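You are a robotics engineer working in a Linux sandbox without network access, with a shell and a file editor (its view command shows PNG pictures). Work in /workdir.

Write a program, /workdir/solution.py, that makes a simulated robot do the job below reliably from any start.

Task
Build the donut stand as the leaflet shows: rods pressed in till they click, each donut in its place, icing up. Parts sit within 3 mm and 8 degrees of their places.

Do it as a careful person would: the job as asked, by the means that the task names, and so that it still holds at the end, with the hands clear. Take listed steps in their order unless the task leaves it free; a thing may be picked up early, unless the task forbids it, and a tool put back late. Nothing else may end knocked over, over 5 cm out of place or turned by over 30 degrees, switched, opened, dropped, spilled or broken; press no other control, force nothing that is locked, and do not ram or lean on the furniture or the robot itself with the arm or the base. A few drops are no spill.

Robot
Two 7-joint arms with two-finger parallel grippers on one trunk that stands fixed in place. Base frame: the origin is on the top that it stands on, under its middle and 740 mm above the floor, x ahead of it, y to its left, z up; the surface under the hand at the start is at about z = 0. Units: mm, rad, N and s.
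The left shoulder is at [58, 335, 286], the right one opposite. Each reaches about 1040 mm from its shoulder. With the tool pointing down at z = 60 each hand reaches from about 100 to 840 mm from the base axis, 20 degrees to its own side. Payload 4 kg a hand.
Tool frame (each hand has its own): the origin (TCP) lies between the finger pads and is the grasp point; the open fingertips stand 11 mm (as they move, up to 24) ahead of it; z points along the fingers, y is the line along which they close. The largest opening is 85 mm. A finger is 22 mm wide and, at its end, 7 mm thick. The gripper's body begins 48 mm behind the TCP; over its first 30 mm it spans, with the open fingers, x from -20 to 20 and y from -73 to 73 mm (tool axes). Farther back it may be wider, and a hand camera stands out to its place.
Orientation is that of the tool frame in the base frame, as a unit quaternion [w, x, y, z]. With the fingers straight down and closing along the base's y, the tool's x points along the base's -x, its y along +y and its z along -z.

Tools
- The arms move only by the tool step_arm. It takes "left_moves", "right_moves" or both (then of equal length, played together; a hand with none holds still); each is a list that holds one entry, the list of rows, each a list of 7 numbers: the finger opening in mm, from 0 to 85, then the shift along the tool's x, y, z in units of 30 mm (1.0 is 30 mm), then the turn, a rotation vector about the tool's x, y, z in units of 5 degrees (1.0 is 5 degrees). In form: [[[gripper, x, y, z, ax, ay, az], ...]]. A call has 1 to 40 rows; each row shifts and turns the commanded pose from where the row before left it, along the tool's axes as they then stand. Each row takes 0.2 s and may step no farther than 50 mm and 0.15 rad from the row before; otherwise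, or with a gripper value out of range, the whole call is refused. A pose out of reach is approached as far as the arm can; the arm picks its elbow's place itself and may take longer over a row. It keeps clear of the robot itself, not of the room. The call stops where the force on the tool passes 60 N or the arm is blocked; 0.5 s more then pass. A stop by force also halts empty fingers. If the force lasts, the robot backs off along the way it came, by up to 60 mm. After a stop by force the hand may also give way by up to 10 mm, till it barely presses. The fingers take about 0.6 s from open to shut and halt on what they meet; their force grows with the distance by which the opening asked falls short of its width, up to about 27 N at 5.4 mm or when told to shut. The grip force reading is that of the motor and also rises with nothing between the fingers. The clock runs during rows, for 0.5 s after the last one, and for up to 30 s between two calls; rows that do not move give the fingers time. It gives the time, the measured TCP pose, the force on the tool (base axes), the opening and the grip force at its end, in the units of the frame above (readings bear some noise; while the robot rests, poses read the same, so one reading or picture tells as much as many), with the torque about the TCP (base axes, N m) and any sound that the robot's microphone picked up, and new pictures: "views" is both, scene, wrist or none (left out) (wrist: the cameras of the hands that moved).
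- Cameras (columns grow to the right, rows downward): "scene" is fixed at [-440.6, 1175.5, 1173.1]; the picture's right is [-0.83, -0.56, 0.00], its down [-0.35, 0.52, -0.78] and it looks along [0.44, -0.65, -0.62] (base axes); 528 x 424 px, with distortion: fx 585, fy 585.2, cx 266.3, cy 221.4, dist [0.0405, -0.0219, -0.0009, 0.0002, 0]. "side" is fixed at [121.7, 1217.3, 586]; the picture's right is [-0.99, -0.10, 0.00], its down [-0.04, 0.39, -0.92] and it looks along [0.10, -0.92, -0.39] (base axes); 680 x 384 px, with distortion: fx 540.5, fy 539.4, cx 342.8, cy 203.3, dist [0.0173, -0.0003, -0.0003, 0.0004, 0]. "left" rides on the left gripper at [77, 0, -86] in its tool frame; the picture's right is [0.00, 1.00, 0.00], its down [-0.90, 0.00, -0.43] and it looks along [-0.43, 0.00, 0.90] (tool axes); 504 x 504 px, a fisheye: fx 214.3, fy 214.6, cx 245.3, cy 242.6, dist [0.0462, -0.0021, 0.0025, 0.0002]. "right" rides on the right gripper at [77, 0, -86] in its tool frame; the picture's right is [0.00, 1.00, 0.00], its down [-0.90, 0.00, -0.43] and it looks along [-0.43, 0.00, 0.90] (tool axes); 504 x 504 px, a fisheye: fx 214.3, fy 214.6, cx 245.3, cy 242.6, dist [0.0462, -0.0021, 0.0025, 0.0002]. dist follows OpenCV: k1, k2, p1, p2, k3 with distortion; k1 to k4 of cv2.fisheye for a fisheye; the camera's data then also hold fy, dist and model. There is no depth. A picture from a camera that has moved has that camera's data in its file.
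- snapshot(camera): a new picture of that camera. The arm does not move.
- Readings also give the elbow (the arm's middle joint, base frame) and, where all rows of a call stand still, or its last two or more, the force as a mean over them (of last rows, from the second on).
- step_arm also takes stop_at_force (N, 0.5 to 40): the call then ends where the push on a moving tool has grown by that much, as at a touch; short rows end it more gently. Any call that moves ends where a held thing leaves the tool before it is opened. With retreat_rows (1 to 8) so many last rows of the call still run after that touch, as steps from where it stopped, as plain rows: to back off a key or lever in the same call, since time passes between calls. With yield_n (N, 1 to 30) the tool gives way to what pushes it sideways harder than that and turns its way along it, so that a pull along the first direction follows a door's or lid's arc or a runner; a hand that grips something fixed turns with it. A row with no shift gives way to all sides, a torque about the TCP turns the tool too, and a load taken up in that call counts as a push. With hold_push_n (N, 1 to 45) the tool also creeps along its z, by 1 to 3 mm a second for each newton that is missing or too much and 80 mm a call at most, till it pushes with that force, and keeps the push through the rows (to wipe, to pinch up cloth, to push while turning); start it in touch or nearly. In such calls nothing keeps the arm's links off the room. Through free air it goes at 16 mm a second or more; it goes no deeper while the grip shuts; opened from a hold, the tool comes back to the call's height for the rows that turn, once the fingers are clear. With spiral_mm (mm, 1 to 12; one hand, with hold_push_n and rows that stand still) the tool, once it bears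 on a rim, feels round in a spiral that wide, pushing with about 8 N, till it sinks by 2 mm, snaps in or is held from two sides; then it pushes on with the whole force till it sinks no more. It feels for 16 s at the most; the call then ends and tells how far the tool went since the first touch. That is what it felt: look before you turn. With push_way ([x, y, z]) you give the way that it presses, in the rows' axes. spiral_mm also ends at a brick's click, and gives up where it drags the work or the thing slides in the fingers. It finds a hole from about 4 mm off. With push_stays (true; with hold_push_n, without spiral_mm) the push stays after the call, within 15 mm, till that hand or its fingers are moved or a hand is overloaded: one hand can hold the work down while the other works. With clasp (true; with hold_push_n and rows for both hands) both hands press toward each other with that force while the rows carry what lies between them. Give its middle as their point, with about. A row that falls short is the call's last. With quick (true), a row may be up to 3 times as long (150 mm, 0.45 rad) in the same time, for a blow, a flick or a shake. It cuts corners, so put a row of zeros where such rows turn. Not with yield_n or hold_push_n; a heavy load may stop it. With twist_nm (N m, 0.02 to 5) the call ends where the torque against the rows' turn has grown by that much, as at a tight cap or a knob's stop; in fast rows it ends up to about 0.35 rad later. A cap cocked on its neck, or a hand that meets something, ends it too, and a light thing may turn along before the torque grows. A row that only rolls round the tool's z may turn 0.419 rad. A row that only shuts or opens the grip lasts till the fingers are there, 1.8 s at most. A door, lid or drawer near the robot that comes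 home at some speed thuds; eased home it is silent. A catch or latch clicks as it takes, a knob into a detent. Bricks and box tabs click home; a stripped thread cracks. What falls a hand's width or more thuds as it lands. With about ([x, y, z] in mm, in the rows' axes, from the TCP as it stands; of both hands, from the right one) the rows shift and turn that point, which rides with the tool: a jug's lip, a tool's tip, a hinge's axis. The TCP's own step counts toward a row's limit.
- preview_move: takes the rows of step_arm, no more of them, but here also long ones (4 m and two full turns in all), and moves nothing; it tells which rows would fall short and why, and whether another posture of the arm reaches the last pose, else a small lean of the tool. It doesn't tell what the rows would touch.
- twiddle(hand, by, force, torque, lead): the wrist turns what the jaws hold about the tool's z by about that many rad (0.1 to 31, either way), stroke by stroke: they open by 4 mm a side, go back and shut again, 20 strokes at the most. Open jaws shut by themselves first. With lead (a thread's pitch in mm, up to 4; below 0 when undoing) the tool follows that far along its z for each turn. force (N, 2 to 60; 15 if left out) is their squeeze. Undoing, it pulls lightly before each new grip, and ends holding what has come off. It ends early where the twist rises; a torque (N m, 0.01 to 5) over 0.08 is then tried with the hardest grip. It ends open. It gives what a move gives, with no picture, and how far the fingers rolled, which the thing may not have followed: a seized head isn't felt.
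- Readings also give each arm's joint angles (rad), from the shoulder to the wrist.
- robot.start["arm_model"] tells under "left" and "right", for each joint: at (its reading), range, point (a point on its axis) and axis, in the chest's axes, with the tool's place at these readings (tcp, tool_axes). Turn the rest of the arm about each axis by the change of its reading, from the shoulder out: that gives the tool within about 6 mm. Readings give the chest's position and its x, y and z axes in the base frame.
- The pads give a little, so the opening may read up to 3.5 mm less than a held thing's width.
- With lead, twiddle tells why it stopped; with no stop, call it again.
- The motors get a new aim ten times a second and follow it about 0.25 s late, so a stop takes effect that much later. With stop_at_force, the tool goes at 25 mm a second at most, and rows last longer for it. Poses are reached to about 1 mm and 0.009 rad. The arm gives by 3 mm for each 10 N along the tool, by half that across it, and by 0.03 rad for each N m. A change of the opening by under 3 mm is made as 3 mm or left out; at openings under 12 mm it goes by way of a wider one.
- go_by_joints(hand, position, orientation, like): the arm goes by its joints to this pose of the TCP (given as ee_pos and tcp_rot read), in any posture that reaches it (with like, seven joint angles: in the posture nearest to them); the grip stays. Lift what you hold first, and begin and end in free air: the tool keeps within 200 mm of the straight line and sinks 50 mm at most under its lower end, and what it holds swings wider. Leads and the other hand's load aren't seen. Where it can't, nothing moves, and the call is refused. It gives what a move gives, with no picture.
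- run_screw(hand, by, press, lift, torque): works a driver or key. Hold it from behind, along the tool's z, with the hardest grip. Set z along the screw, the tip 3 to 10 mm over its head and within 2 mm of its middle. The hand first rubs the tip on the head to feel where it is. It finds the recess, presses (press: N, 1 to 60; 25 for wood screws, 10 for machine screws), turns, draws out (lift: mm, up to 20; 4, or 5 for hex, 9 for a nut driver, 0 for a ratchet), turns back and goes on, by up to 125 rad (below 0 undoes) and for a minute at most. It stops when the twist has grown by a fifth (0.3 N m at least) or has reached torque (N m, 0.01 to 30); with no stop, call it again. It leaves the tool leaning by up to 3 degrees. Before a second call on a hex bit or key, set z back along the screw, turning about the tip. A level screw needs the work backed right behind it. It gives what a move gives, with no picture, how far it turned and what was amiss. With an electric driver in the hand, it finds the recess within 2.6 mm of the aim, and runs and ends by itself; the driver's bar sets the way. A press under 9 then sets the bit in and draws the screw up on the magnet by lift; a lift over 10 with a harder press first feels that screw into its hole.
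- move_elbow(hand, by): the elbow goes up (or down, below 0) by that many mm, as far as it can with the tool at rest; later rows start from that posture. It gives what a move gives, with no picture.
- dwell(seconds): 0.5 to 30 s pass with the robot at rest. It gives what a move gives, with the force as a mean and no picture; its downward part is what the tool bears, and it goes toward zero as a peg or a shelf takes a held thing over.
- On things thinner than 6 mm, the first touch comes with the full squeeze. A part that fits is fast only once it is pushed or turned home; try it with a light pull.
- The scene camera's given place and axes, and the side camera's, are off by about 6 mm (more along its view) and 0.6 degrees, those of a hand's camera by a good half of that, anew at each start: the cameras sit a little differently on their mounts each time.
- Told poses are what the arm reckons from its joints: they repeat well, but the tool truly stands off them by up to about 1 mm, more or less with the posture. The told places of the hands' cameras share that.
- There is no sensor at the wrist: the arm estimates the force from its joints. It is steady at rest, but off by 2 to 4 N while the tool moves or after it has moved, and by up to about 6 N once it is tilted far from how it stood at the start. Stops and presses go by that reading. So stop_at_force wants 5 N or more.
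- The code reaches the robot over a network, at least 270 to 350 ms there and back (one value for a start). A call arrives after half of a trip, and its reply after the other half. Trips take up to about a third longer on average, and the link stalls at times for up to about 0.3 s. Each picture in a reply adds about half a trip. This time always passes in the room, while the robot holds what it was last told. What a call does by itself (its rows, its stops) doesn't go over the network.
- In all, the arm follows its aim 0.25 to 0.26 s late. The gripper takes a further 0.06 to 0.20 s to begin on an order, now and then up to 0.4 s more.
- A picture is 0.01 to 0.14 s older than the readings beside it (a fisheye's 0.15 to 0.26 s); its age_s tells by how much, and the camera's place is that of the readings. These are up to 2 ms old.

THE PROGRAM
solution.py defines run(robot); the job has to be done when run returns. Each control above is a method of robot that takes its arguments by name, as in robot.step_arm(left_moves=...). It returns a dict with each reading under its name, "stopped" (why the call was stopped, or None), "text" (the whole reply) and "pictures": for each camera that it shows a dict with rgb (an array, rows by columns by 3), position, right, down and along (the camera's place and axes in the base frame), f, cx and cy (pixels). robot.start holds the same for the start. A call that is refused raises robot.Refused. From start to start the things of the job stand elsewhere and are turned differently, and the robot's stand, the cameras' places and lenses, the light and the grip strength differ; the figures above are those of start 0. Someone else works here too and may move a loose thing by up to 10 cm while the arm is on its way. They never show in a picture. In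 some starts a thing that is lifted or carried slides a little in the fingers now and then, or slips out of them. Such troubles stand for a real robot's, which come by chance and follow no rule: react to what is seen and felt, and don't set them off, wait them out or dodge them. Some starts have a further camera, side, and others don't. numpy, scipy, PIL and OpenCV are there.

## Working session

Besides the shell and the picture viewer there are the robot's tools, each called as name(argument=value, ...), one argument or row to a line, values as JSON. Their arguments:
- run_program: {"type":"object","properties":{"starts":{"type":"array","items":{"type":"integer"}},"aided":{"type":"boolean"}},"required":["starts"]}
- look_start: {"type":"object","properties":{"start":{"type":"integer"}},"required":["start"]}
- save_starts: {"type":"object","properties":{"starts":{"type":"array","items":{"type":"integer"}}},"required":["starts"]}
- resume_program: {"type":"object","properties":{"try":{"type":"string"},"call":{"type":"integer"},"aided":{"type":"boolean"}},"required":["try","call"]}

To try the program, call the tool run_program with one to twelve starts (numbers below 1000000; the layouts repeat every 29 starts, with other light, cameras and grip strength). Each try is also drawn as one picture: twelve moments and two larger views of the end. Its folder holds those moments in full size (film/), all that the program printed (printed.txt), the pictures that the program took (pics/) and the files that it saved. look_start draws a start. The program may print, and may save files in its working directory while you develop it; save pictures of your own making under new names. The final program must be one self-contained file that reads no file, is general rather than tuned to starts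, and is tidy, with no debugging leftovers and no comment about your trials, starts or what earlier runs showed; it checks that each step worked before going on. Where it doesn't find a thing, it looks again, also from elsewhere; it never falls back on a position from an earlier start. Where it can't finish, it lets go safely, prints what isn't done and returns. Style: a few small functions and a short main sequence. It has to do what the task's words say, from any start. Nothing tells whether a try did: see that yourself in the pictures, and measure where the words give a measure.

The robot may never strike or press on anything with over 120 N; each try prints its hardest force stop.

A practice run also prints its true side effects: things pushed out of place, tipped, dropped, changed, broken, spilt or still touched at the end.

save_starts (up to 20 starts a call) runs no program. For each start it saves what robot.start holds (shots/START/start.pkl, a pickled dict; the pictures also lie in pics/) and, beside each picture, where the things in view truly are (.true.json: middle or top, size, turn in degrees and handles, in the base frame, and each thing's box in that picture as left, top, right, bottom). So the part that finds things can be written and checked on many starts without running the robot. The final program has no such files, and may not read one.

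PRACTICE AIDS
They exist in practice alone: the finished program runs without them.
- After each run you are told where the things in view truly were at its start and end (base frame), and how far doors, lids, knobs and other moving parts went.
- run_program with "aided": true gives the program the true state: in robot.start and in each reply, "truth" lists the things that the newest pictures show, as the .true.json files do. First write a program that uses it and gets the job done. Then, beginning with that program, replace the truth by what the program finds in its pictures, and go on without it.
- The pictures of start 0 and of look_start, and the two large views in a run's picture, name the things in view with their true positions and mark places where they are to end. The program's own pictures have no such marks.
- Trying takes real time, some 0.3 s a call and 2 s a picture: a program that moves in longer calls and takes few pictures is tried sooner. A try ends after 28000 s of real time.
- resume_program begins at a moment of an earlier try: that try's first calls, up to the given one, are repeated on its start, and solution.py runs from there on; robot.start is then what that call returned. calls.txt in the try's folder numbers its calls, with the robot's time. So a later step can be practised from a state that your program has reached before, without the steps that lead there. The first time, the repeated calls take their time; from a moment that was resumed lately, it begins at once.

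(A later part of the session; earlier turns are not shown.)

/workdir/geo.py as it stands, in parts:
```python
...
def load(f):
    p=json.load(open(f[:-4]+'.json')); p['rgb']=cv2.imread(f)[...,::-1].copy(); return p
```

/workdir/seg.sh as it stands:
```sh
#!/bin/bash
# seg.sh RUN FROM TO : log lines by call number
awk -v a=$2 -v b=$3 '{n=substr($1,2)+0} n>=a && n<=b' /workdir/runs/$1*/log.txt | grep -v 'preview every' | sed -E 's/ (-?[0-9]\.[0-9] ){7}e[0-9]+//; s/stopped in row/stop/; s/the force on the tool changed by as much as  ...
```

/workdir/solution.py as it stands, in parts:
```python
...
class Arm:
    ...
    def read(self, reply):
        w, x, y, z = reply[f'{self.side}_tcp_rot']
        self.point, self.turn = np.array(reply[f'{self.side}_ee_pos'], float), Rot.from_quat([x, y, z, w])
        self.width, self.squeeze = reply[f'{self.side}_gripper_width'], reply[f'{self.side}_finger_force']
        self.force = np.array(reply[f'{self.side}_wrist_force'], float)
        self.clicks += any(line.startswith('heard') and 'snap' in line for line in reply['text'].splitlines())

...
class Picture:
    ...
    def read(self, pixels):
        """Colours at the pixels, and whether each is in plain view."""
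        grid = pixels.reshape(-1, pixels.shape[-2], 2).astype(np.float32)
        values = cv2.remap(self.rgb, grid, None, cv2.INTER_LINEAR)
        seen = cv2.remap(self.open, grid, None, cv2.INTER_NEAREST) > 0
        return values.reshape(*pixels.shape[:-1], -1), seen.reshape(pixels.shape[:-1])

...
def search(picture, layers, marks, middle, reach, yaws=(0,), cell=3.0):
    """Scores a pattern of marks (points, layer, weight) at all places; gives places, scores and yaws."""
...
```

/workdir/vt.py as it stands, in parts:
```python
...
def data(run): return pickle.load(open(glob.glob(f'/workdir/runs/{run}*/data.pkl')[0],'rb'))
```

```bash
cd /workdir && cat ex.py; for r in 024_start10 025_start10; do echo $r; head -c 3500 runs/$r/exp.txt; wc runs/$r/exp.txt; done; ls runs/025_start10
```

```text
import sys,glob,collections,numpy as np
G=collections.defaultdict(list)
for f in sorted(glob.glob(f'/workdir/runs/{sys.argv[1]}*/exp.txt')):
    for l in open(f):
        if l[0]!=' ': d=l.strip()[:4]+l.split('[')[1][:3]
        else: G[l.split()[0]].append((d,l.split()[1:]))
F=lambda x:float(x.strip('!').split('/')[1]); W=lambda x:float(x.split('/')[0])
for k,R in G.items():
    print(k,len(R),'!',sum(any('!' in x for x in r) for _,r in R),'end F',np.percentile([F(r[-1]) for _,r in R],[0,10,50,90,100]).round(1))
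    for d,r in R:
        if any('!' in x for x in r) or np.ptp([F(x) for x in r])>1.8: print('     ',d,*r)
024_start10
strawberry [304. 426.] [[47, 47, 47]]
    48.0/2.0 48.0/1.4 48.0/1.9 
    47.2/0.9 47.2/1.4 47.2/1.4 
    47.6/1.3 47.6/1.5 47.6/1.5 
    47.2/1.5 47.2/1.9 47.2/1.8 
    47.6/1.6 47.6/1.2 47.6/1.6 
    47.2/1.6 47.2/1.9 47.6/1.6 
    47.2/1.8! 47.2/1.7 47.2/1.4 
    47.6/1.5 47.6/1.7 47.6/1.9 
    46.4/1.6 46.4/1.6 46.4/2.0 
    47.6/1.6 48.0/2.0 48.0/1.9 
    47.6/1.8 47.2/1.6 47.6/1.6 
    48.0/1.3 48.0/1.4 48.0/1.0 
vanilla [382. 423.] [[55, 55, 55], [47, 47, 47]]
    54.8/0.0 47.6/2.6 47.6/2.6 47.6/2.3 
    55.5/0.1 48.0/2.3! 48.0/2.4 48.0/1.9 
    55.5/0.1 47.6/2.6 47.6/2.4 47.6/2.4 
    55.2/0.1 48.0/1.8 48.0/1.9 48.0/1.8 
    54.8/0.1 48.0/2.7 48.0/2.6 48.0/1.8 
    55.5/0.1 47.6/2.1 47.6/3.1 47.6/2.7 
    55.2/0.2 48.0/1.9 48.0/2.2 48.0/1.8 
    54.8/0.0 47.6/2.6 48.0/2.8 48.0/2.4 
    55.5/0.1 46.8/3.1 46.8/2.9 46.8/3.2 
    55.5/0.0 48.8/0.0 48.0/2.2! 47.2/0.6 
    55.2/0.1 47.6/1.2 47.6/0.3 47.6/1.4 
    55.5/0.1 46.0/1.7 46.0/1.5 46.0/2.0 
chocolate [225. 428.] [[53, 53, 53], [50, 50, 50], [47, 47, 47]]
    53.2/0.5 50.4/1.1 47.2/1.8 47.2/2.0 47.2/2.4 
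    53.2/0.0 50.4/1.3 47.6/1.9 47.6/1.8 47.6/2.1 
    53.6/0.0 50.8/0.5! 47.2/2.2 47.2/1.8 47.2/2.1 
    53.2/0.1 50.4/0.8 47.6/1.8 47.6/1.7 47.6/2.4 
    53.6/0.0 50.4/1.8 47.2/1.3 47.6/1.1 47.6/1.4 
    53.2/0.0 50.0/0.0! 46.8/1.6 47.2/2.6 47.2/1.5 
    53.2/0.1 50.8/2.1 48.0/1.9! 48.0/1.8 47.6/1.4 
    53.6/0.0 50.4/0.0 48.4/1.3! 48.0/1.3 48.0/1.9 
    52.8/0.1 50.4/1.2 47.2/1.5 46.8/1.8 46.8/1.8 
    52.8/0.1 50.4/1.4 47.6/1.5 47.6/1.0 48.0/1.5 
    53.6/0.1 50.4/0.0 48.0/4.2! 47.6/1.7 47.2/1.2 
    53.6/0.1 50.4/0.0 48.4/4.2! 47.6/1.6 47.6/1.1 
chocolate [222. 349.] [[54, 54, 54], [51, 51, 51], [48, 48, 48], [45, 45, 45]]
    54.5/0.1 48.8/3.0 48.8/1.7 45.6/3.6 45.6/2.9 45.6/3.5 
    54.5/0.0 48.4/2.0 48.4/2.2 46.4/2.8 46.4/2.4 46.4/3.1 
    54.0/0.1 51.6/0.6 48.4/1.7! 46.0/3.2 46.0/2.4 46.0/2.5 
    54.0/0.1 51.1/1.0 48.8/0.9 45.6/2.9 45.6/3.1 45.6/2.9 
    54.5/0.0 48.4/2.1 48.4/1.7 46.0/2.2 46.0/2.9 46.0/2.9 
    54.0/0.0 51.6/1.4 48.8/1.2 45.6/3.2 45.6/3.3 45.6/2.8 
    54.5/0.1 49.6/1.8 48.8/1.6! 45.6/2.8 45.6/2.5 45.6/2.3 
    54.5/0.0 52.0/1.5 48.4/1.7 46.0/2.4 46.0/1.3 46.0/2.2 
    53.6/0.0 51.1/1.0 48.4/1.4 45.2/1.8 45.2/2.2 45.2/2.0 
    54.0/0.0 51.1/0.7 48.8/2.3 45.6/2.0 45.6/2.0 45.6/2.6 
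    54.5/0.1 51.1/0.0 48.4/0.8 45.2/2.4 45.2/2.3 45.2/2.3 
    54.0/0.1 51.1/0.9 48.8/1.5 45.2/1.6 45.2/2.3 45.2/1.9 
strawberry [301. 347.] [[56, 53, 50, 47, 47, 47]]
    47.6/1.5 47.6/1.5 47.6/2.2 
    47.2/1.7 47.2/1.4 47.2/1.6 
    47.2/1.8 47.2/2.2 47.2/1.9 
    46.8/1.9 46.8/2.1 46.8/1.6 
    47.6/0.9 47.6/0.4 47.6/1.2 
    47.6/2.3 47.6/2.3 47.6/1.6 
    48.0/1.9 47.6/1.4 47.6/2.0 
    47.6/1.5 48.0/1.5 47.6/1.9 
    47.6/1.7 47.6/2.2 47.6/1.3 
    48.0/2.0 47.6/2.2 47.6/1.5 
    47.2/2.1 47.2/1.6 47.6/1.8 
    47.6/2.3 47.6/1.3 47.6/2.7 
vanilla [380. 344.] [[56, 55, 54, 53, 52, 51, 50, 49, 48, 47, 47, 47]]
    48.0/2.3! 47.6/1.0 47.6/0.8 
    48.4/1.6! 47.6/1.8 47.6/1.1 
    49.6/8.3! 47.6/1.3 49.2/7.1 
    46.8/1.9 46.8/1.8 46.8/1.8 
    47.2/1.3! 47.2/1.1 47.2/1.5 
    46.8/2.0 46.8/1.7 46.8/1.7 
    47.2/1.7 47.2/1.6 47.2/1.5 
    47.2/1.5 47.2/1.2 47.2/1.2 
    47.6/0.8 47.6/1.7 47.6/1.5 
    46.8/2.0 46.8/1.5 46.8/1.4 
    47.2/2.0! 47.2/1.7 47.2/0.8 
    47.6/1.9 47.6/1.6 47.6/1.4 
strawberry [299. 268.] [[52, 52, 52], [49, 49, 49], [46, 46, 46]]
    50.8/1.2 51.6/8.3! 46.4/2.9 46.4/2.7 46.4/3.0 
    53.6/0.1! 48.8/2.0 46.4/2.5 46.4/2.5 46.4/3.0 
    52.8/0.4 117  573 5330 runs/024_start10/exp.txt
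025_start10
strawberry [304. 426.]
    A 47.6/2.1 47.6/1.5 47.6/1.9 
    B 45.2/2.3 45.2/2.9 45.2/2.8 
    C 47.6/1.8 47.6/1.6 47.6/1.8 
    D 45.2/2.2 45.2/2.4 45.2/2.7 
    E 44.0/3.0 44.0/3.0 44.0/2.7 
    F 44.4/2.9 44.4/2.4 44.4/2.5 
    G 45.6/2.5! 45.6/1.6 45.6/2.0 
    A 47.2/1.6 47.2/1.5 47.6/1.7 
    B 44.8/2.8 44.8/2.7 44.8/2.6 
    C 47.6/1.9 47.2/1.4 47.6/2.3 
    D 45.2/2.6 45.2/2.5 45.2/2.4 
    E 44.8/2.6 44.8/2.4 44.8/2.9 
    F 44.8/2.2 44.8/2.5 44.8/2.9 
    G 45.6/2.5 45.6/2.4 45.6/2.0 
    A 47.6/2.3 47.6/2.0 47.6/1.2 
    B 44.4/3.0 44.8/2.7 44.8/2.6 
    C 47.6/1.6 47.6/1.2 47.6/1.7 
    D 45.2/2.7 45.2/2.9 45.2/2.5 
    E 44.0/3.3 44.0/3.2 44.0/3.3 
    F 44.4/2.8 44.4/2.6 44.4/2.6 
    G 46.0/1.3 46.0/1.7 46.0/1.9 
    A 47.6/1.6 47.6/1.6 47.6/1.7 
    B 44.4/2.3 44.4/2.5 44.4/3.1 
    C 47.2/1.8 47.6/2.1 47.2/1.6 
    D 45.2/2.0 45.2/1.9 45.2/1.9 
    E 44.0/3.4 44.0/3.2 44.0/3.4 
    F 44.4/2.9 44.4/2.6 44.4/2.6 
    G 45.6/1.9 46.0/1.6 46.0/2.1 
vanilla [382. 423.]
    A 47.2/2.5 47.6/2.3 47.6/3.0 
    B 44.8/4.2 44.8/4.5 44.8/4.7 
    C 48.8/1.5! 51.1/2.4 47.2/1.3 
    D 45.2/2.1 45.2/2.4 45.2/1.9 
    E 44.4/2.3 44.4/2.7 44.4/3.3 
    F 44.4/2.5 44.4/2.9 44.4/2.5 
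    G 46.0/1.9 46.0/2.0 46.0/1.5 
    A 47.2/0.5 47.2/1.1 47.2/1.2 
    B 44.0/2.6 44.0/2.5 44.0/2.6 
    C 47.2/0.7 47.2/1.5 47.2/1.2 
    D 45.2/1.9 45.2/2.2 45.2/2.5 
    E 44.4/2.8 44.4/2.5 44.4/2.5 
    F 44.4/2.9 44.4/2.6 44.4/2.4 
    G 45.6/1.7 45.6/1.9 45.6/1.8 
    A 47.2/0.8 47.2/1.3 47.2/1.1 
    B 44.8/2.2 44.8/2.0 44.8/2.1 
    C 48.4/2.9! 44.4/2.5 44.4/2.0 
    D 44.8/1.6 45.2/1.6 45.2/1.7 
    E 44.0/2.4 44.0/3.3 44.0/3.1 
    F 44.4/1.9 44.4/2.9 44.4/2.2 
    G 46.0/1.8! 46.0/1.8 46.0/1.5 
    A 47.2/1.6 47.2/1.5 47.2/1.4 
    B 44.0/1.7 44.4/1.6 44.4/2.1 
    C 47.6/1.1 47.6/0.7 47.6/1.6 
    D 44.4/2.2! 44.4/1.2 44.4/1.3 
    E 44.4/0.8 44.4/1.2 44.4/1.3 
    F 44.4/1.2 44.4/0.8 44.4/1.4 
    G 46.4/0.1! 45.2/1.3 45.6/1.2 
chocolate [225. 428.]
    A 47.2/1.5 47.2/2.3 47.2/2.0 
    B 44.8/3.6 44.8/3.4 44.8/3.7 
    C 47.2/1.4 47.6/1.9 47.6/2.0 
    D 45.2/2.6 45.2/2.9 45.2/3.2 
    E 44.0/3.7 44.4/3.6 44.4/2.9 
    F 44.4/3.0 44.4/3.3 44.4/2.8 
    G 46.0/1.6 46.0/1.6 46.0/1.7 
    A 47.6/1.6 47.6/2.0 47.6/2.0 
    B 44.4/2.4 44.4/2.5 44.4/3.5 
    C 47.2/1.5! 47.2/0.6 47.2/1.7 
    D 44.8/2.4 44.8/2.4 44.8/2.4 
    E 44.0/3.2 44.0/3.1 44.0/3.7 
    F 44.8/2.4 44.8/2.1 44.8/2.4 
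    G 45.6/2.0 45.6/2.2 45.6/2.3 
    A 47.6/1.7 47.6/1.3 47.6/1.8 
    B 44.8/2.7 44.8/2.6 44.8/3.0 
    C 47.2/1.5 47.2/2.1 47.2/1.3 
    D 45.2/2.3 45.2/1.9 45.2/2.8 
    E 44.0/3.2 44.0/4.0 44.0/2.7 
    F 44.0/2.6 44.0/3.4 44.0/3.3 
    G 45.6/1.8 45.6/1.9 45.6/1.8 
    A 47.6/1.7 47.6/1.4 47.6/2.2 
    B 44.4/2.8 44.4/3.5 44.4/2.6 
    C 47.2/2.0! 47.2/1.7 47.2/1.4 
    D 45.2/2.4 45.2/2.0 45.2/2.2 
    E 44.0/3.1 44.0/3.3 44.0/2.9 
    F 44.4/3.5 44.4/2.9 44.4/2.9 
    G 46.0/2.1 46.0/1.9 46.0/1.9 
chocolate [222. 349.]
    A 47.6/2.1 47.6/2.7 47.6/2.2 
    B 44.8/4.3 44.8/4.6 44.8/4.3 
    C 48.4/3.6! 47.6/1.8 47.6/1.4 
    D 44.8/1.7 45.2/3.4 45.2/2.9 
    E 44.8/3.6 44.8/3.5 44.8/3.5 
    F 44.8/2.8 44.8/3.1 44.8/3.2 
    G 45.6/2.4 45.6/2.1 45.6/1.9 
    A 46.8/1.7 47.2/1.4 47.2/1.4 
    B 44.8/2.7 44.8/2.8 44.8/2.0 
    C 46.0/2.1 46.0/1.8 46.0/1.4 
    D 44.8/2.4 44.8/2.8 44.8/3.4 
    E 44.4/3.0 44.4/2.4 44.4/3.0 
    F 44.0/3.0 44.0/3.3 44.0/3.3 
    G 45.6/2.0 45.6/2.5 45.6/1.4 
    A 47.6/1.8 47.6/1.1 47.6/1.8 
    B 44.4/3.0 44.4/2.1 44.4/3.2 
     261 1035 8789 runs/025_start10/exp.txt
calls.txt
exp.txt
film
film.png
pics
printed.txt
solution.py
```

```bash
cd /workdir && ./seg.sh 028_start13 314 326 200; echo; ./seg.sh 028_start11 416 426 200; echo; ./seg.sh 028_start13 538 561 160
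```

```text
#314 t619  . step r 235.1 158.4 87.8 F -0.7 -0.4 0.1 w 67.60 0.20 
#315 t620  . step r 234.5 158.9 73.1 F 0.2 -0.7 0.3 w 67.60 0.00 
#316 t622  . step r 235.1 158.7 32.3 F -0.4 -0.5 1.1 w 67.60 0.10 
#317 t622 picture 41
#317 t622 ring 0.73 [0.00 0.00 0.00] [-0.37 -0.58 1.42] 0.69
#318 t625  . step r 235.8 158.1 32.9 F 0.6 -0.9 1.8 w 46.40 5.80 stop 7: the held thing left the tool
#319 t627  . dwel r 236.1 157.8 33.5 F 0.4 -0.6 2.0 w 42.80 19.70 
#319 t627 grip 42.80 19.70 [1.12 -1.00 0.76]
#320 t629  . step r 235.2 158.1 57.6 F -0.7 -0.8 1.1 w 44.40 0.20 
#321 t631  . dwel r 235.1 158.1 57.4 F -0.8 -0.8 1.1 w 44.40 0.10 
#322 t632  . dwel r 235.1 158.1 57.4 F -0.7 -0.8 1.1 w 44.40 0.10 
#323 t634  . dwel r 235.1 158.1 57.4 F -0.8 -0.8 1.2 w 44.40 0.10 
#324 t635  . dwel r 235.1 158.1 57.4 F -0.8 -0.8 1.1 w 44.40 0.10 
#324 t635 TROUBLE it slipped out of the fingers
#325 t637  . step r 235.2 158.4 220.2 F -0.5 -1.1 1.1 w 44.40 0.00 
#326 t639  . step r 235.2 158.1 290.3 F -0.3 0.3 0.8 w 44.40 0.00 

#416 t798  . step r 285.1 271.7 72.8 F -2.8 1.0 -1.4 w 66.90 0.10 
#417 t801  . step r 284.0 271.1 33.0 F -3.2 1.4 -1.1 w 66.90 0.10 
#418 t801 picture 53
#418 t801 ring 0.84 [0.00 1.50 0.00] [0.33 0.22 3.08] 0.75
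#419 t805  . step r 284.7 271.5 33.6 F -3.4 0.9 -0.1 w 47.10 6.60 stop 7: the held thing left the tool
#420 t807  . dwel r 285.0 271.4 33.7 F -3.5 1.3 -0.4 w 46.70 8.30 
#420 t807 grip 46.70 8.30 [0.24 0.13 0.96]
#421 t808  . step r 284.9 270.8 51.6 F -1.8 0.5 -0.5 w 46.40 0.10 stop 4: the held thing left the tool
#422 t810  . dwel r 284.9 270.8 51.5 F -2.3 0.8 -0.7 w 43.50 0.00 
#423 t811  . dwel r 284.9 270.8 51.5 F -2.3 0.6 -0.6 w 43.50 0.10 
#424 t813  . dwel r 284.9 270.8 51.6 F -2.3 0.8 -0.7 w 43.50 0.00 
#425 t814  . dwel r 284.9 270.8 51.6 F -2.3 0.6 -0.6 w 43.50 0.00 
#425 t814 TROUBLE it slipped out of the fingers
#426 t816  . step r 284.9 270.3 220.4 F -2.6 -0.5 -0.8 w 43.50 0.10 

#538 t1046  . step l 238.4 321.7 73.2 F -1.6 -0.9 0.8 w 67.60 0.00 
#539 t1049  . step l 238.8 321.5 33.1 F -2.2 -1.2 1.0 w 67.60 0.00 
#540 t1049 picture 73
#540 t1049 ring 0.80 [-1.50 0.00 0.00] [-0.54 0.69 0.08] 0.23
#541 t1052  . step l 238.7 321.5 33.1 F -2.3 -1.5 -0.4 w 45.10 1.90 stop 7: the held thing left the tool
#542 t1053  . dwel l 238.7 321.5 33.3 F -1.9 -1.2 1.5 w 47.20 10.60 
#542 t1053 grip 47.20 10.60 [0.09 -0.19 0.37]
#543 t1055  . step l 238.8 322.0 58.7 F -1.3 -1.5 0.7 w 43.20 3.20 
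#544 t1056  . step l 239.0 321.6 93.4 F -1.0 -2.2 0.6 w 43.20 3.70 
#545 t1058  . step l 239.3 320.0 248.0 F -2.1 -1.2 -0.8 w 43.20 3.20 
#545 t1058 set 60 0.73
#546 t1064  . go_b l 211.6 11.3 248.0 F -2.4 0.0 1.0 w 43.20 3.30 
#548 t1065  . step l 211.5 10.8 202.5 F -1.9 -0.4 0.8 w 43.20 3.30 
#549 t1066  . step l 211.8 11.7 197.7 F -2.3 -0.9 0.3 w 43.20 3.40 
#550 t1066 picture 74
#550 t1066 base [-0.84 -1.11 0.06 -0.03] 0.98
#551 t1068  . step l 211.5 11.3 197.8 F -2.8 -1.5 0.2 w 43.20 3.90 
#552 t1068  . step l 209.8 10.5 174.2 F -2.4 -1.0 1.0 w 43.20 3.30 
#553 t1072  . step l 211.0 9.0 158.0 F -1.6 -1.0 1.1 w 43.20 3.20 
#554 t1074  . step l 209.8 9.2 138.8 F -2.1 -0.6 0.9 w 42.80 2.50 stop 3: the held thing left the tool
#555 t1076  . step l 210.6 9.1 125.2 F -2.8 -2.2 0.9 w 42.80 2.10 
#556 t1078  . step l 210.5 9.3 117.2 F -1.4 -0.9 1.1 w 42.80 1.70 
#556 t1078 tried [0.00 0.00 0.00] [-0.25 -0.62 -45.10] 45.50 [-1.40 -0.90 1.10]
#557 t1080  . step l 210.5 9.3 117.2 F -1.3 -0.7 1.2 w 66.80 0.00 
#558 t1081  . step l 210.7 9.6 132.1 F -2.9 -0.4 0.2 w 66.80 0.10 
#559 t1082  . step l 211.4 9.4 203.8 F -2.3 -1.4 0.3 w 66.80 0.10 
#560 t1082 picture 75
#560 t1082 TROUBLE it is not where it should be
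#561 t1084  . step l 211.2 9.6 220.9 F -1.7 -1.5 -0.3 w 66.80 0.10 
```

```bash
cd /workdir && sed -n '/finally: _pk.dump/,$p' runs/025_start10/solution.py | tail -n +2; python3 ex.py 025 | grep -v '^    '; cat > dg2.py <<'P'
import sys,glob,re,pickle,numpy as np
from scipy.spatial.transform import Rotation as Rot
def hd(q):
    x,y,_=Rot.from_quat(q).apply([0,1,0]); return np.degrees(np.arctan2(-x,y))
for f in sorted(glob.glob(f'/workdir/runs/{sys.argv[1]}*/log.txt')):
    L=open(f).read().split('\n'); D=pickle.load(open(f.replace('log.txt','data.pkl'),'rb')); print(f.split('/')[3])
    for i,l in enumerate(L):
        if ' take ' in l: tk=l.split()[3:8]
        if ' grip ' in l and tk[3]=='54':
            n=int(l.split()[0][1:]); k=max(k for k,d in enumerate(D) if d['n']<=n); d=D[k]; R=Rot.from_quat(d['turn'])
            t=min([t for t in d['truth'] if 'donut' in t['name']],key=lambda t:np.linalg.norm(t['centre']-d['point']))
            c=Rot.from_euler('z',-hd(d['turn']),degrees=True).apply(t['centre']-d['point'])
            j=i-1
            while 'ring' not in L[j]: j-=1
            seq=[re.search(r' w (\S+) (\S+)',x).groups()+('!'*('left the' in x),) for x in L[j:i+4] if ' w ' in x]
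            e=D[k+1]; c2=''
            if e['width']<52:
                u=min([t for t in e['truth'] if 'donut' in t['name']],key=lambda t:np.linalg.norm(t['centre']-e['point'])); c2=f"-> {Rot.from_euler('z',-hd(e['turn']),degrees=True).apply(u['centre']-e['point']).round(1)} t{u['tilt']:.0f}"
            print(tk[0][:4],tk[1][0],tk[2],'rel%4.0f'%((hd(d['turn'])-t['yaw'])%36),c.round(1),' '.join(f'{a[:4]}/{b[:-1]}{x}' for a,b,x in seq),c2,np.round(t['centre'][:2]))
P
python3 dg2.py 028
```

```text
A 36 ! 1 end F [0.6 1.  1.7 2.3 3. ]
B 36 ! 0 end F [0.9 1.6 2.6 4.  4.7]
C 36 ! 8 end F [0.8 1.1 1.4 2.  2.3]
D 36 ! 2 end F [1.3 1.6 2.2 3.  3.8]
E 36 ! 2 end F [0.6 1.5 2.7 3.4 4.5]
F 36 ! 0 end F [1.2 1.5 2.4 3.1 3.9]
G 36 ! 11 end F [0.8 1.2 1.8 2.2 2.6]
028_start11
stra r -36 rel  26 [ -4.5  -0.1 -14.2] 46.7/5.4! 48.1/0.1 44.5/2.9 44.5/2.1 44.5/2.5 -> [ -6.6   0.4 -14.1] t0 [291. 196.]
choc r -36 rel  15 [ -4.9  -0.2 -14.7] 45.6/5.8 45.6/4.9 45.6/4.4 45.6/4.4 45.6/4.8 -> [ -5.8   0.3 -16.2] t0 [213. 185.]
vani r -36 rel  22 [ -4.2   0.9 -14.6] 46.0/4.9 46.0/4.1 45.6/4.1 45.6/4.4 45.6/4.1 -> [ -5.9   0.7 -16.2] t0 [370. 206.]
vani r -36 rel  29 [ -5.4   0.2 -14. ] 42.8/0.9 44.1/3.9 44.1/3.8 44.1/4.0 44.1/3.5 -> [ -6.7  -0.6 -13.8] t0 [359. 285.]
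stra r -36 rel   4 [ -4.2   0.3 -15. ] 47.1/6.6! 46.7/8.3 46.4/0.1! 43.5/0.0 43.5/0.1 -> [ 177.8 -550.9 -256.5] t0 [281. 274.]
stra l -36 rel   1 [ -5.4   0.4 -14.6] 44.1/2.5 44.1/2.4 44.1/2.1 44.1/1.0 44.1/2.2 -> [ -6.9  -0.6 -15.2] t0 [280. 276.]
choc l -36 rel  11 [ -5.5   1.1 -14.1] 40.1/11.5 44.8/2.3 44.8/2.3! 44.8/2.4 44.8/1.7 -> [ -7.6  -0.5 -14.6] t0 [203. 264.]
choc l -28 rel   7 [ -3.9   0.5 -15. ] 45.6/4.1 45.6/4.3 45.2/3.7 45.2/4.0 45.2/3.7 -> [ -4.9   0.6 -15.4] t0 [192. 342.]
vani l -36 rel  34 [ -5.    1.1 -14.8] 46.0/6.1! 44.8/4.1 46.4/4.8! 44.5/2.5 44.5/2.9 -> [ -5.8  -0.3 -28.1] t0 [349. 363.]
stra l -36 rel   9 [ -5.9   0.9 -14.6] 46.0/4.0 45.6/3.5 45.6/3.1 45.6/3.6 45.6/3.9 -> [ -6.6   0.3 -15.7] t0 [270. 353.]
028_start13
stra r -36 rel  30 [ -5.5   1.1 -14.3] 43.2/6.7 43.2/6.1 42.8/6.3 42.8/5.6 42.8/6.4 -> [ -7.7  -0.9 -16.1] t0 [310. 162.]
choc r -36 rel  23 [ -4.9  -1.9 -14.3] 46.4/5.8! 42.8/19.7 44.4/0.2 44.4/0.1 44.4/0.1 -> [ 121.2 -630.2 -281.8] t0 [231. 162.]
choc l -36 rel  17 [ -5.9   0.4 -15. ] 46.0/1.4! 45.1/3.7 43.6/2.2 43.6/2.1 43.6/2.3 -> [ -6.9   0.3 -15.7] t0 [266. 183.]
vani l -36 rel  10 [ -5.4  -0.7 -14.6] 44.9/2.5! 44.9/1.6 44.9/1.6 44.9/1.4 44.9/1.7 -> [ -6.7  -0.1 -15.3] t0 [389. 161.]
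vani l -36 rel  13 [ -4.5   0.9 -14.1] 45.6/5.0! 43.9/2.3 43.9/1.7 43.9/2.5 43.9/2.3 -> [ -6.4   0.1 -14.9] t0 [390. 240.]
stra l -36 rel  12 [ -5.7   0.3 -14.3] 43.9/9.9! 43.2/2.8 43.2/3.1 43.2/3.2 43.2/3.0 -> [ -7.2  -0.3 -15.8] t0 [311. 241.]
choc l -36 rel  19 [ -5.6  -0.2 -15.2] 45.6/2.1! 43.9/7.3 42.8/3.5 42.8/3.2 42.8/3.0 -> [ -7.2  -0.4 -15.8] t0 [232. 241.]
choc l -28 rel  19 [ -6.9   0.9 -15.1] 45.1/1.9! 47.2/10.6 43.2/3.2 43.2/3.7 43.2/3.2 -> [ -8.6   0.2 -15.7] t0 [232. 320.]
choc r -36 rel  24 [ -4.6  -0.4 -14.6] 43.6/6.1! 44.9/2.3 44.9/1.5 44.9/2.6 44.9/2.2 -> [ -3.9   0.9 -15.8] t0 [67. 46.]
vani r -36 rel  30 [ -5.4   1.5 -13.9] 43.6/5.9 43.6/6.0 43.2/5.5 43.2/6.4 43.2/5.8 -> [ -7.9   0.1 -15.6] t0 [390. 319.]
stra r -36 rel  33 [ -5.7  -0.7 -14.8] 44.9/3.9 44.9/3.7 44.4/3.7 44.4/3.5 44.4/3.6 -> [ -5.4   1.  -17.2] t0 [311. 320.]
```

```bash
cd /workdir && python3 dg2.py 023 | cut -c1-110; grep -n "^def do_step" runs/025_start10/solution.py; tail -32 runs/025_start10/solution.py | cut -c1-220
```

```text
023_start10
stra r -36 rel  28 [ -5.6   0.5 -14.9] 54.8/0.1 47.6/1.9 47.6/2.4 47.2/2.0 47.2/1.3 47.2/1.8 -> [ -5.9  -0.7 -
choc l -36 rel  25 [ -6.8   1.4 -14.9] 55.2/0.0 48.0/1.9 48.0/1.5 48.0/1.3 48.0/1.6 48.0/1.6 -> [ -6.7  -0.6 -
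vani l -36 rel  19 [ -3.9   0.  -14.4] 54.8/0.1 47.6/1.9 47.6/2.3 47.6/2.5 47.6/1.9 47.6/2.1 -> [ -5.2  -1.1 -
vani l -36 rel  24 [ -3.8   0.9 -15. ] 55.2/0.0 48.0/2.1 48.0/2.4 48.0/1.5 48.0/1.6 48.0/1.7 -> [ -5.3  -0.4 -
stra l -36 rel  26 [ -3.6  -0.1 -15.5] 54.8/0.1 47.6/2.2 47.6/2.4 47.6/2.3 47.6/2.0 47.6/1.5 -> [ -5.3  -0.2 -
choc l -36 rel   1 [ -4.   1. -15.] 55.2/0.0 50.0/0.1! 47.6/2.5 47.2/1.7 47.2/1.6 47.6/1.1 -> [ -6.    0.  -16
choc l -28 rel   6 [ -3.5   1.3 -15.5] 55.2/0.1 48.0/1.6 48.0/1.8 46.8/0.2! 46.8/0.0 46.8/0.2  [310. 275.]
choc l -28 rel   6 [ -4.1   0.3 -14.9] 55.5/0.1 47.2/2.2 47.2/2.0 47.2/1.5 47.2/1.3 47.2/1.7 -> [ -4.6  -0.3 -
vani l -36 rel  32 [ -5.6   0.2 -14.7] 55.2/0.0 47.6/1.4 47.6/2.0 47.6/1.2 47.6/1.0 47.6/0.7 -> [ -7.6   0.1 -
stra l -36 rel  19 [ -5.2   0.3 -14.9] 55.5/0.1 47.6/1.6! 47.2/1.9 47.2/1.3 47.2/0.9 47.2/0.9 -> [ -5.6  -0.  
023_start11
stra r -36 rel  26 [ -4.7   0.5 -14.8] 55.3/0.0 50.4/0.9! 48.1/4.9 56.8/0.1! 47.7/1.8 46.7/0.1 -> [ 115.7 -805
stra l -36 rel  17 [ -5.4  -0.2 -14.3] 55.3/0.1 48.8/6.1! 47.1/2.8 47.1/2.1 47.1/1.8 47.1/2.1 -> [ -4.7  -0.3 
choc l -36 rel  31 [ -4.5  -0.2 -14.5] 54.7/0.1 48.1/2.4 48.1/1.9 47.7/1.5 47.7/1.7 47.7/1.5 -> [ -6.8  -0.3 -
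vani l -36 rel  14 [ -4.6   0.8 -14.2] 55.7/0.1 48.5/1.8! 48.5/1.7 48.5/1.8 48.5/1.7 48.5/2.0 -> [ -6.5  -0.1 
vani l -36 rel  21 [ -4.7   0.9 -14.8] 55.3/0.1 46.4/3.7 46.4/3.7 46.0/3.2 46.0/3.9 46.0/3.7 -> [ -5.6  -0.8 -
stra l -36 rel  32 [ -4.7   0.2 -14.9] 54.7/0.1 48.1/2.1 48.1/1.9 47.7/1.9 47.7/1.4 47.7/1.1 -> [ -5.7   0.6 -
choc l -36 rel  31 [ -7.2   1.8 -15.1] 55.7/0.1 45.6/4.0 45.6/3.7 45.6/3.1 45.6/3.3 45.6/2.4 -> [ -8.7   0.1 -
choc l -36 rel  23 [ -5.4   0.9 -14.6] 55.3/0.0 46.4/4.1 46.4/3.8 46.4/3.1 46.4/3.1 46.4/3.6 -> [ -6.7  -0.4 -
vani l -36 rel  18 [ -5.1  -0.9 -15.2] 55.3/0.0 48.5/2.4! 45.2/16.0 47.1/0.0 47.1/0.1 47.1/0.1 -> [ 179.8 -549
vani l -36 rel   2 [ -5.4   0.6 -14.4] 55.3/0.0 48.5/3.1! 47.7/1.4 47.7/0.3 47.7/1.5 47.7/1.0 -> [ 184.5 -548.
023_start12
023_start13
stra r -36 rel  30 [ -4.9   0.7 -14.3] 54.8/0.1 47.5/2.0 47.5/2.6 47.5/1.9 47.5/2.2 47.5/1.4 -> [ -6.4  -0.4 -
choc r -36 rel  23 [ -5.   -1.  -14.9] 55.2/0.0 45.6/4.2 45.6/4.5 45.6/4.8 45.6/4.8 45.6/3.9 -> [ -5.7   0.6 -
vani r -36 rel  26 [ -4.6   0.3 -15.6] 55.2/0.0 46.0/3.6 46.0/3.6 46.0/3.5 46.0/3.4 46.0/3.4 -> [ -6.6  -0.3 -
vani r -36 rel   5 [ -6.5   1.3 -14.4] 54.8/0.1 47.5/1.8! 47.2/1.2 47.2/1.6 47.2/1.0 47.2/0.2 -> [  3.   -0.8 
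vani r -36 rel  30 [ -4.9   0.7 -13.6] 55.2/0.1 47.5/1.6! 47.5/1.4 47.5/1.2 47.5/0.9 47.5/0.6 -> [  2.   -1.2 
023_start14
stra r -36 rel  13 [ -5.7  -0.3 -15.5] 54.8/0.1 48.3/2.6 48.3/2.7 48.3/2.0 48.3/1.6 48.3/2.0 -> [ -5.8   0.6 -
choc l -36 rel  16 [ -6.7   1.1 -14.6] 55.2/0.1 48.3/1.8 48.3/2.4 48.3/2.1 48.3/1.7 48.3/2.1 -> [ -7.7  -0.7 -
vani l -36 rel  31 [ -6.   -0.1 -14.8] 54.8/0.0 48.1/2.7 48.1/2.7 48.1/1.9 48.1/1.6 48.1/1.8 -> [ -7.2  -0.1 -
vani r -36 rel  10 [ -4.7  -0.5 -13.8] 54.8/0.1 48.3/2.4 48.3/1.7 48.1/1.8 48.1/1.6 48.1/2.3 -> [ -5.4   0.5 -
stra r -36 rel  11 [ -5.3   0.5 -15. ] 54.8/0.1 48.1/2.8 48.3/2.5 48.1/1.7 48.1/2.1 48.1/2.4 -> [ -6.1   0.5 -
choc r -36 rel  28 [ -5.9   1.  -14.8] 54.8/0.1 48.1/2.1 48.1/2.2 48.1/1.7 48.1/2.0 48.1/1.9 -> [ -6.6   0.  -
choc l -36 rel   0 [ -5.6  -0.8 -14.3] 55.6/0.1 47.7/1.6 47.7/2.2 47.7/2.0 47.7/2.0 47.2/2.0 -> [ -5.5  -0.1 -
vani r -36 rel  15 [ -3.8  -0.1 -13.5] 54.8/0.1 48.3/2.4 48.3/2.4 48.1/2.2 48.1/2.4 48.1/2.2 -> [ -4.6  -0.6 -
stra r -36 rel  34 [ -6.6  -0.7 -13.7] 54.8/0.1 48.1/1.6 47.7/1.1 47.7/1.0 47.7/1.4 47.7/1.7 -> [ -7.   -0.3 -
023_start15
stra r -36 rel  29 [ -5.3  -0.2 -14.5] 55.7/0.1 46.7/20.7 47.7/1.3 47.7/0.4 47.7/1.3 47.7/0.5 -> [  3.    0.4 
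stra l -36 rel  20 [ -4.4  -0.4 -14.1] 55.0/0.0 48.0/2.2 48.0/2.0 48.0/2.5 48.0/1.7 48.0/1.8 -> [ -4.5   0.4 -
choc l -36 rel   6 [ -5.5   1.3 -14.8] 54.7/0.0 47.7/1.3 47.7/2.1 47.4/1.3 47.4/1.4 47.4/1.7 -> [ -5.7  -0.6 -
vani l -36 rel  13 [ -5.7  -0.7 -15. ] 55.0/0.1 48.0/1.9 48.0/2.0 48.0/1.5 48.0/1.9 48.0/2.0 -> [ -5.2  -0.1 -
vani l -36 rel  17 [ -5.3   1.2 -14.3] 54.7/0.0 47.7/2.5 47.7/2.5 47.7/2.1 47.7/2.4 47.7/1.4 -> [ -5.4   0.2 -
stra l -36 rel  15 [ -5.   -0.5 -14.8] 55.0/0.1 48.0/2.4 48.0/2.5 48.0/2.0 47.7/1.8 47.7/2.1 -> [ -5.3   0.3 -
choc r -36 rel  18 [ -5.2   1.  -14.8] 55.7/0.0 48.0/2.3 48.0/2.5 48.0/1.6 48.0/1.6 48.0/2.2 -> [ -5.9  -0.1 -
choc r -36 rel   2 [ -4.7   0.1 -14.9] 55.7/0.1 47.4/1.9 47.4/2.1 47.4/1.4 47.4/1.3 47.4/1.8 -> [ -5.7  -0.1 -
vani r -36 rel  16 [ -5.1   0.3 -14.6] 55.0/0.0 48.0/2.3 48.0/2.5 47.7/2.0 47.7/1.7 48.0/2.3 -> [ -5.3   0.3 -
stra r -28 rel  30 [-5.8 -0.2 -4.9] 54.7/0.0 47.4/2.1 47.7/1.9 47.4/1.3 47.4/2.1 47.4/1.4 -> [-6.   0.2 -6. ] 
023_start16
stra r -36 rel  29 [ -5.1  -0.3 -15. ] 55.6/0.0 49.1/0.6! 46.8/1.7 46.8/1.3 46.8/2.4 46.8/1.8 -> [ -5.2   0.4 
choc r -36 rel  34 [ -4.8  -0.1 -15.2] 55.6/0.0 47.5/1.7! 47.5/1.7 47.5/1.5 47.5/1.1 47.5/1.6 -> [ -6.5  -0.2 
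vani r -36 rel  25 [ -4.9  -0.1 -15.2] 55.3/0.0 48.1/5.6! 47.5/1.6 47.5/1.4 47.5/2.2 47.5/1.3 -> [ -5.6   0.1 
vani r -36 rel  32 [ -5.2   0.6 -14.4] 55.6/0.0 46.4/2.5 46.4/2.3 46.4/2.6 46.4/2.6 46.4/2.5 -> [ -6.1   0.3 -
stra r -36 rel   7 [ -5.3   0.8 -15.3] 55.3/0.0 48.1/1.1! 48.1/1.0 48.1/1.3 48.1/1.9 48.1/1.5 -> [ -6.8   0.2 
choc r -36 rel  18 [ -7.3   0.6 -14. ] 54.7/0.0 48.1/2.3 48.4/2.6 48.1/1.7 48.1/2.1 48.1/2.1 -> [ -8.1  -0.2 -
choc l -36 rel  30 [ -5.6  -0.5 -15.3] 55.3/0.0 48.4/1.2! 48.1/0.9 48.1/0.8 48.1/1.3 48.1/1.3 -> [ -6.4   0.5 
vani l -36 rel   1 [ -4.1   1.3 -14.5] 54.7/0.1 47.2/1.7 47.2/1.8 46.8/1.4 46.8/1.6 47.2/1.5 -> [ -7.8  -0.  -
stra l -36 rel  12 [ -4.6   0.3 -14.3] 54.7/0.0 48.1/2.9 48.1/2.4 47.2/3.1 47.2/2.0 47.2/2.1 -> [ -5.2   1.2 -
023_start17
stra r -36 rel  29 [ -4.3   0.4 -14.8] 55.6/0.1 48.0/1.3! 48.0/1.0 48.0/1.3 48.0/1.0 48.0/1.7 -> [ -4.8   0.4 
choc r -36 rel  26 [ -5.3   0.5 -15.2] 54.9/0.1 48.0/2.4 48.0/2.5 48.0/2.5 48.0/1.5 48.0/1.8 -> [ -5.9   0.3 -
vani r -36 rel  17 [ -4.3   1.2 -13.9] 54.9/0.0 48.0/2.6 48.0/2.6 48.0/2.5 48.0/2.6 48.0/2.8 -> [ -4.9  -0.5 -
vani r -36 rel  20 [ -3.3   1.  -14.7] 54.9/0.0 48.0/2.5 48.0/2.3 48.0/2.5 48.0/1.9 48.0/2.6 -> [ -3.7  -0.7 -
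stra r -36 rel  15 [ -5.9  -0.5 -14.4] 54.9/0.0 48.0/2.3 48.0/2.7 48.0/2.5 48.0/1.9 48.0/2.3 -> [ -5.7   0.6 -
choc r -36 rel   6 [ -6.2   1.4 -15. ] 55.6/0.0 47.6/1.8! 47.6/0.8 47.6/1.1 47.6/0.9 47.6/1.1 -> [  2.6  -0.3 
choc l -36 rel  18 [ -4.9  -1.2 -14.5] 55.2/0.1 48.0/4.4! 48.0/1.7 48.0/1.5 48.0/1.3 48.0/1.4 -> [ -6.9  -0.1 
023_start18
stra r -36 rel   8 [ -4.7   0.6 -15. ] 55.5/0.0 48.3/2.3! 48.0/2.1 48.0/1.9! 48.0/1.9 48.0/1.2 -> [ -5.6  -0.7
choc r -36 rel  21 [ -4.3   1.2 -15.1] 54.9/0.0 48.0/3.6 48.0/3.6 48.0/2.7 48.0/3.6 48.0/2.9 -> [ -5.3  -0.1 -
vani r -36 rel  24 [ -5.6   1.2 -14. ] 54.9/0.0 48.0/3.6 48.0/3.3 47.7/2.5 47.7/3.0 47.7/2.7 -> [ -5.   -0.4 -
vani r -36 rel  36 [ -4.4   0.5 -14.4] 55.5/0.0 45.9/3.0 45.9/3.2 45.9/2.5 45.9/2.2 45.9/2.5 -> [ -4.7  -0.2 -
stra r -36 rel  31 [ -5.3   1.3 -14.4] 54.9/0.1 47.7/1.9 47.7/2.3 47.7/2.3 47.7/1.6 47.7/2.6 -> [ -6.2   0.5 -
choc r -28 rel  21 [ -3.8   0.3 -14.2] 55.2/0.1 48.3/3.1 48.3/3.2 48.3/2.7 48.3/2.3 48.3/2.5 -> [ -4.8   0.2 -
choc r -36 rel  29 [ -5.6   0.4 -14.9] 55.2/0.0 48.0/2.3 48.0/2.5 48.0/2.9 48.0/2.2 48.0/2.4 -> [ -6.6  -0.5 -
vani r -28 rel  23 [ -4.1   2.3 -16.8] 55.5/0.0 48.3/3.1! 48.3/2.8 48.3/2.3 48.3/2.3 48.3/2.5 -> [ -4.3   0.9 
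stra r -36 rel  26 [ -4.7   0.3 -14.5] 54.9/0.0 48.0/2.4 48.0/3.0 48.0/2.7 48.0/2.5 48.0/2.7 -> [ -4.6   0.4 -
023_start9
stra r -36 rel  29 [ -4.8  -0.5 -14.8] 54.7/0.1 47.9/2.9 47.9/2.1 47.9/2.0 47.9/1.5 47.9/1.7 -> [ -5.   -0.5 -
choc r -36 rel   6 [ -3.8   0.3 -15.1] 54.7/0.1 47.9/1.9 47.9/2.0 47.5/1.7 47.5/1.9 47.5/1.6 -> [ -5.8   0.3 -
vani r -36 rel   1 [ -4.    0.7 -15.3] 55.4/0.0 47.9/2.0! 47.9/1.8 47.9/1.4 47.9/1.0 47.9/1.5 -> [ -5.1   0.4 
vani r -36 rel  20 [ -4.3   0.1 -15. ] 54.7/0.0 47.9/2.5 47.9/3.1 47.9/2.4 47.9/1.8 47.9/2.1 -> [ -5.   -0.1 -
stra r -36 rel  15 [ -4.6  -0.2 -14.1] 54.7/0.0 47.9/2.3 47.9/1.8 47.9/2.7 47.9/2.5 47.9/2.6 -> [ -5.5  -0.9 -
choc r -36 rel  22 [ -6.   -0.4 -15. ] 54.7/0.1 47.9/2.4 47.9/2.9 47.9/2.0 47.9/2.4 47.9/2.2 -> [ -7.4   0.2 -
choc r -36 rel  18 [ -4.5  -0.  -15. ] 54.7/0.1 47.9/2.9 47.9/2.8 47.9/2.3 47.9/2.2 47.9/2.3 -> [ -5.2  -0.  -
vani r -36 rel  33 [ -5.2   0.4 -13.9] 54.7/0.0 47.5/1.9 47.5/1.8 47.5/1.6 47.5/1.4 47.5/1.3 -> [ -5.3  -0.1 -
stra r -36 rel   0 [ -3.4   0.  -14.7] 55.4/0.0 47.9/1.9 47.9/1.3 47.9/1.5 47.9/1.8 47.9/1.3 -> [ -4.4  -0.5 -
        thread(load, mouth, depth, above=4)
        press_home(arm, part)
    else:
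        thread(load, mouth, depth)
    release(bench, way)
    picture = arm.look()
    if part.kind in ('disc', 'donut'):
        measure_ring(picture, goal, 8)
    bench.built.append(goal)
    arm.move(way.top)


def note(*a): pass
def run(robot):
    b=Bench(robot); T=[t for t in robot.start['truth'] if 'donut' in t['name']]
    b.loose=[Part(t['name'].split()[0],np.array([*t['centre'][:2],5.0])) for t in T]
    V={'A':([56,53,50,47,47,47],0),'B':([56,53,50,47,44,44,44],0),'C':([47]*3,0),'D':([44]*3,0),'E':([54,49,44,44,44],0),'F':([59,56,53,50,47,44,44,44],1),'G':([45]*5,1)}
    arm=b.arms['left']; arm.rise(); out=open('exp.txt','w')
    for part in b.loose:
        g=grasps(part)[0]; way=min(filter(None,(approach('left',part,g,h,b.blocks(part)) for h in g.headings)),key=lambda w:w.cost)
        arm.grip(67); way.reached_by(arm); arm.move(way.low+40*UP); arm.move(way.low,10)
        print(part.name,part.foot[:2],file=out)
        for k in range(4):
          for name,(v,wig) in V.items():
            s=name+' '
            for rows,w in ((v,wig),([v[-1]],0),([v[-1]],0)):
                r=robot.step_arm(left_moves=[[[o,0.003*w*(-1)**i,0,0,0,0,0] for i,o in enumerate(rows)]])
                s+=f"{r['left_gripper_width']}/{r['left_finger_force']}"+('! ' if r['stopped'] else ' ')
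                if r['stopped']: arm.read(r); arm.aim,arm.facing=arm.point,arm.turn
            print('   ',s,file=out,flush=True)
            arm.opening=63; arm.move(way.low)
        arm.move(way.clear); arm.move(way.top)
```

```bash
cd /workdir && python3 - <<'P'
import pickle,numpy as np
for r in ('028_start13','028_start11'):
    D=pickle.load(open(f'runs/{r}/data.pkl','rb'))
    for k in (1,2,len(D)-1):
        print(r,k,[(t['name'][:4],t['centre'][2],t['size']) for t in D[k]['truth'] if 'donut' in t['name']])
print(D[-1]['truth'][2])
P
cat runs/028_start13/printed.txt | tail -5; ls runs/028_start13 runs/028_start13/film
```

```text
028_start13 1 [('stra', 18.0, [54.0, 51.0, 26.0]), ('vani', 18.0, [54.0, 51.0, 26.0]), ('choc', 18.0, [54.0, 51.0, 26.0]), ('choc', 18.0, [54.0, 51.0, 26.0]), ('stra', 18.0, [54.0, 51.0, 26.0]), ('vani', 18.0, [54.0, 51.0, 26.0]), ('stra', 18.0, [54.0, 51.0, 26.0]), ('vani', 18.0, [54.0, 51.0, 26.0]), ('choc', 18.0, [54.0, 51.0, 26.0])]
028_start13 2 [('stra', 18.0, [54.0, 51.0, 26.0]), ('vani', 18.0, [54.0, 51.0, 26.0]), ('choc', 18.0, [54.0, 51.0, 26.0]), ('choc', 18.0, [54.0, 51.0, 26.0]), ('stra', 18.0, [54.0, 51.0, 26.0]), ('vani', 18.0, [54.0, 51.0, 26.0]), ('stra', 18.0, [54.0, 51.0, 26.0]), ('vani', 18.0, [54.0, 51.0, 26.0]), ('choc', 18.0, [54.0, 51.0, 26.0])]
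028_start13 98 [('stra', 126.0, [54.0, 51.0, 26.0]), ('vani', 100.0, [54.0, 51.0, 26.0]), ('choc', 100.0, [54.0, 51.0, 26.0]), ('choc', 74.0, [54.0, 51.0, 26.0]), ('stra', 74.0, [54.0, 51.0, 26.0]), ('vani', 74.0, [54.0, 51.0, 26.0]), ('stra', 48.0, [54.0, 51.0, 26.0]), ('vani', 48.0, [54.0, 51.0, 26.0]), ('choc', 48.0, [54.0, 51.0, 26.0])]
028_start11 1 [('stra', 18.0, [54.0, 51.0, 26.0]), ('vani', 18.0, [54.0, 51.0, 26.0]), ('choc', 18.0, [54.0, 51.0, 26.0]), ('choc', 18.0, [54.0, 51.0, 26.0]), ('stra', 18.0, [54.0, 51.0, 26.0]), ('vani', 18.0, [54.0, 51.0, 26.0]), ('stra', 18.0, [54.0, 51.0, 26.0]), ('vani', 18.0, [54.0, 51.0, 26.0]), ('choc', 18.0, [54.0, 51.0, 26.0])]
028_start11 2 [('stra', 18.0, [54.0, 51.0, 26.0]), ('vani', 18.0, [54.0, 51.0, 26.0]), ('choc', 18.0, [54.0, 51.0, 26.0]), ('choc', 18.0, [54.0, 51.0, 26.0]), ('stra', 18.0, [54.0, 51.0, 26.0]), ('vani', 18.0, [54.0, 51.0, 26.0]), ('stra', 18.0, [54.0, 51.0, 26.0]), ('vani', 18.0, [54.0, 51.0, 26.0]), ('choc', 18.0, [54.0, 51.0, 26.0])]
028_start11 84 [('stra', 126.0, [54.0, 51.0, 26.0]), ('vani', 100.0, [54.0, 51.0, 26.0]), ('choc', 100.0, [54.0, 51.0, 26.0]), ('choc', 74.0, [54.0, 51.0, 26.0]), ('stra', 74.0, [54.0, 51.0, 26.0]), ('vani', 74.0, [54.0, 51.0, 26.0]), ('stra', 48.0, [54.0, 51.0, 26.0]), ('vani', 48.0, [54.0, 51.0, 26.0]), ('choc', 48.0, [54.0, 51.0, 26.0])]
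{'name': 'strawberry ring donut', 'centre': [228.0, -19.0, 126.0], 'size': [54.0, 51.0, 26.0], 'yaw': -24.0, 'tilt': 0, 'foot_top_z': [113.0, 139.0]}
The chocolate (middle): it slipped out of the fingers.
The chocolate (middle): it is not where it should be.
The chocolate (left): it is not where it should be.
The donut stand is built.
runs/028_start13:
calls.txt
data.pkl
film
film.png
log.txt
pics
printed.txt
solution.py
states.pkl

runs/028_start13/film:
00_0s.png
01_43s.png
02_119s.png
03_169s.png
04_260s.png
05_371s.png
06_514s.png
07_707s.png
08_979s.png
09_1162s.png
10_1358s.png
11_1571s.png
```

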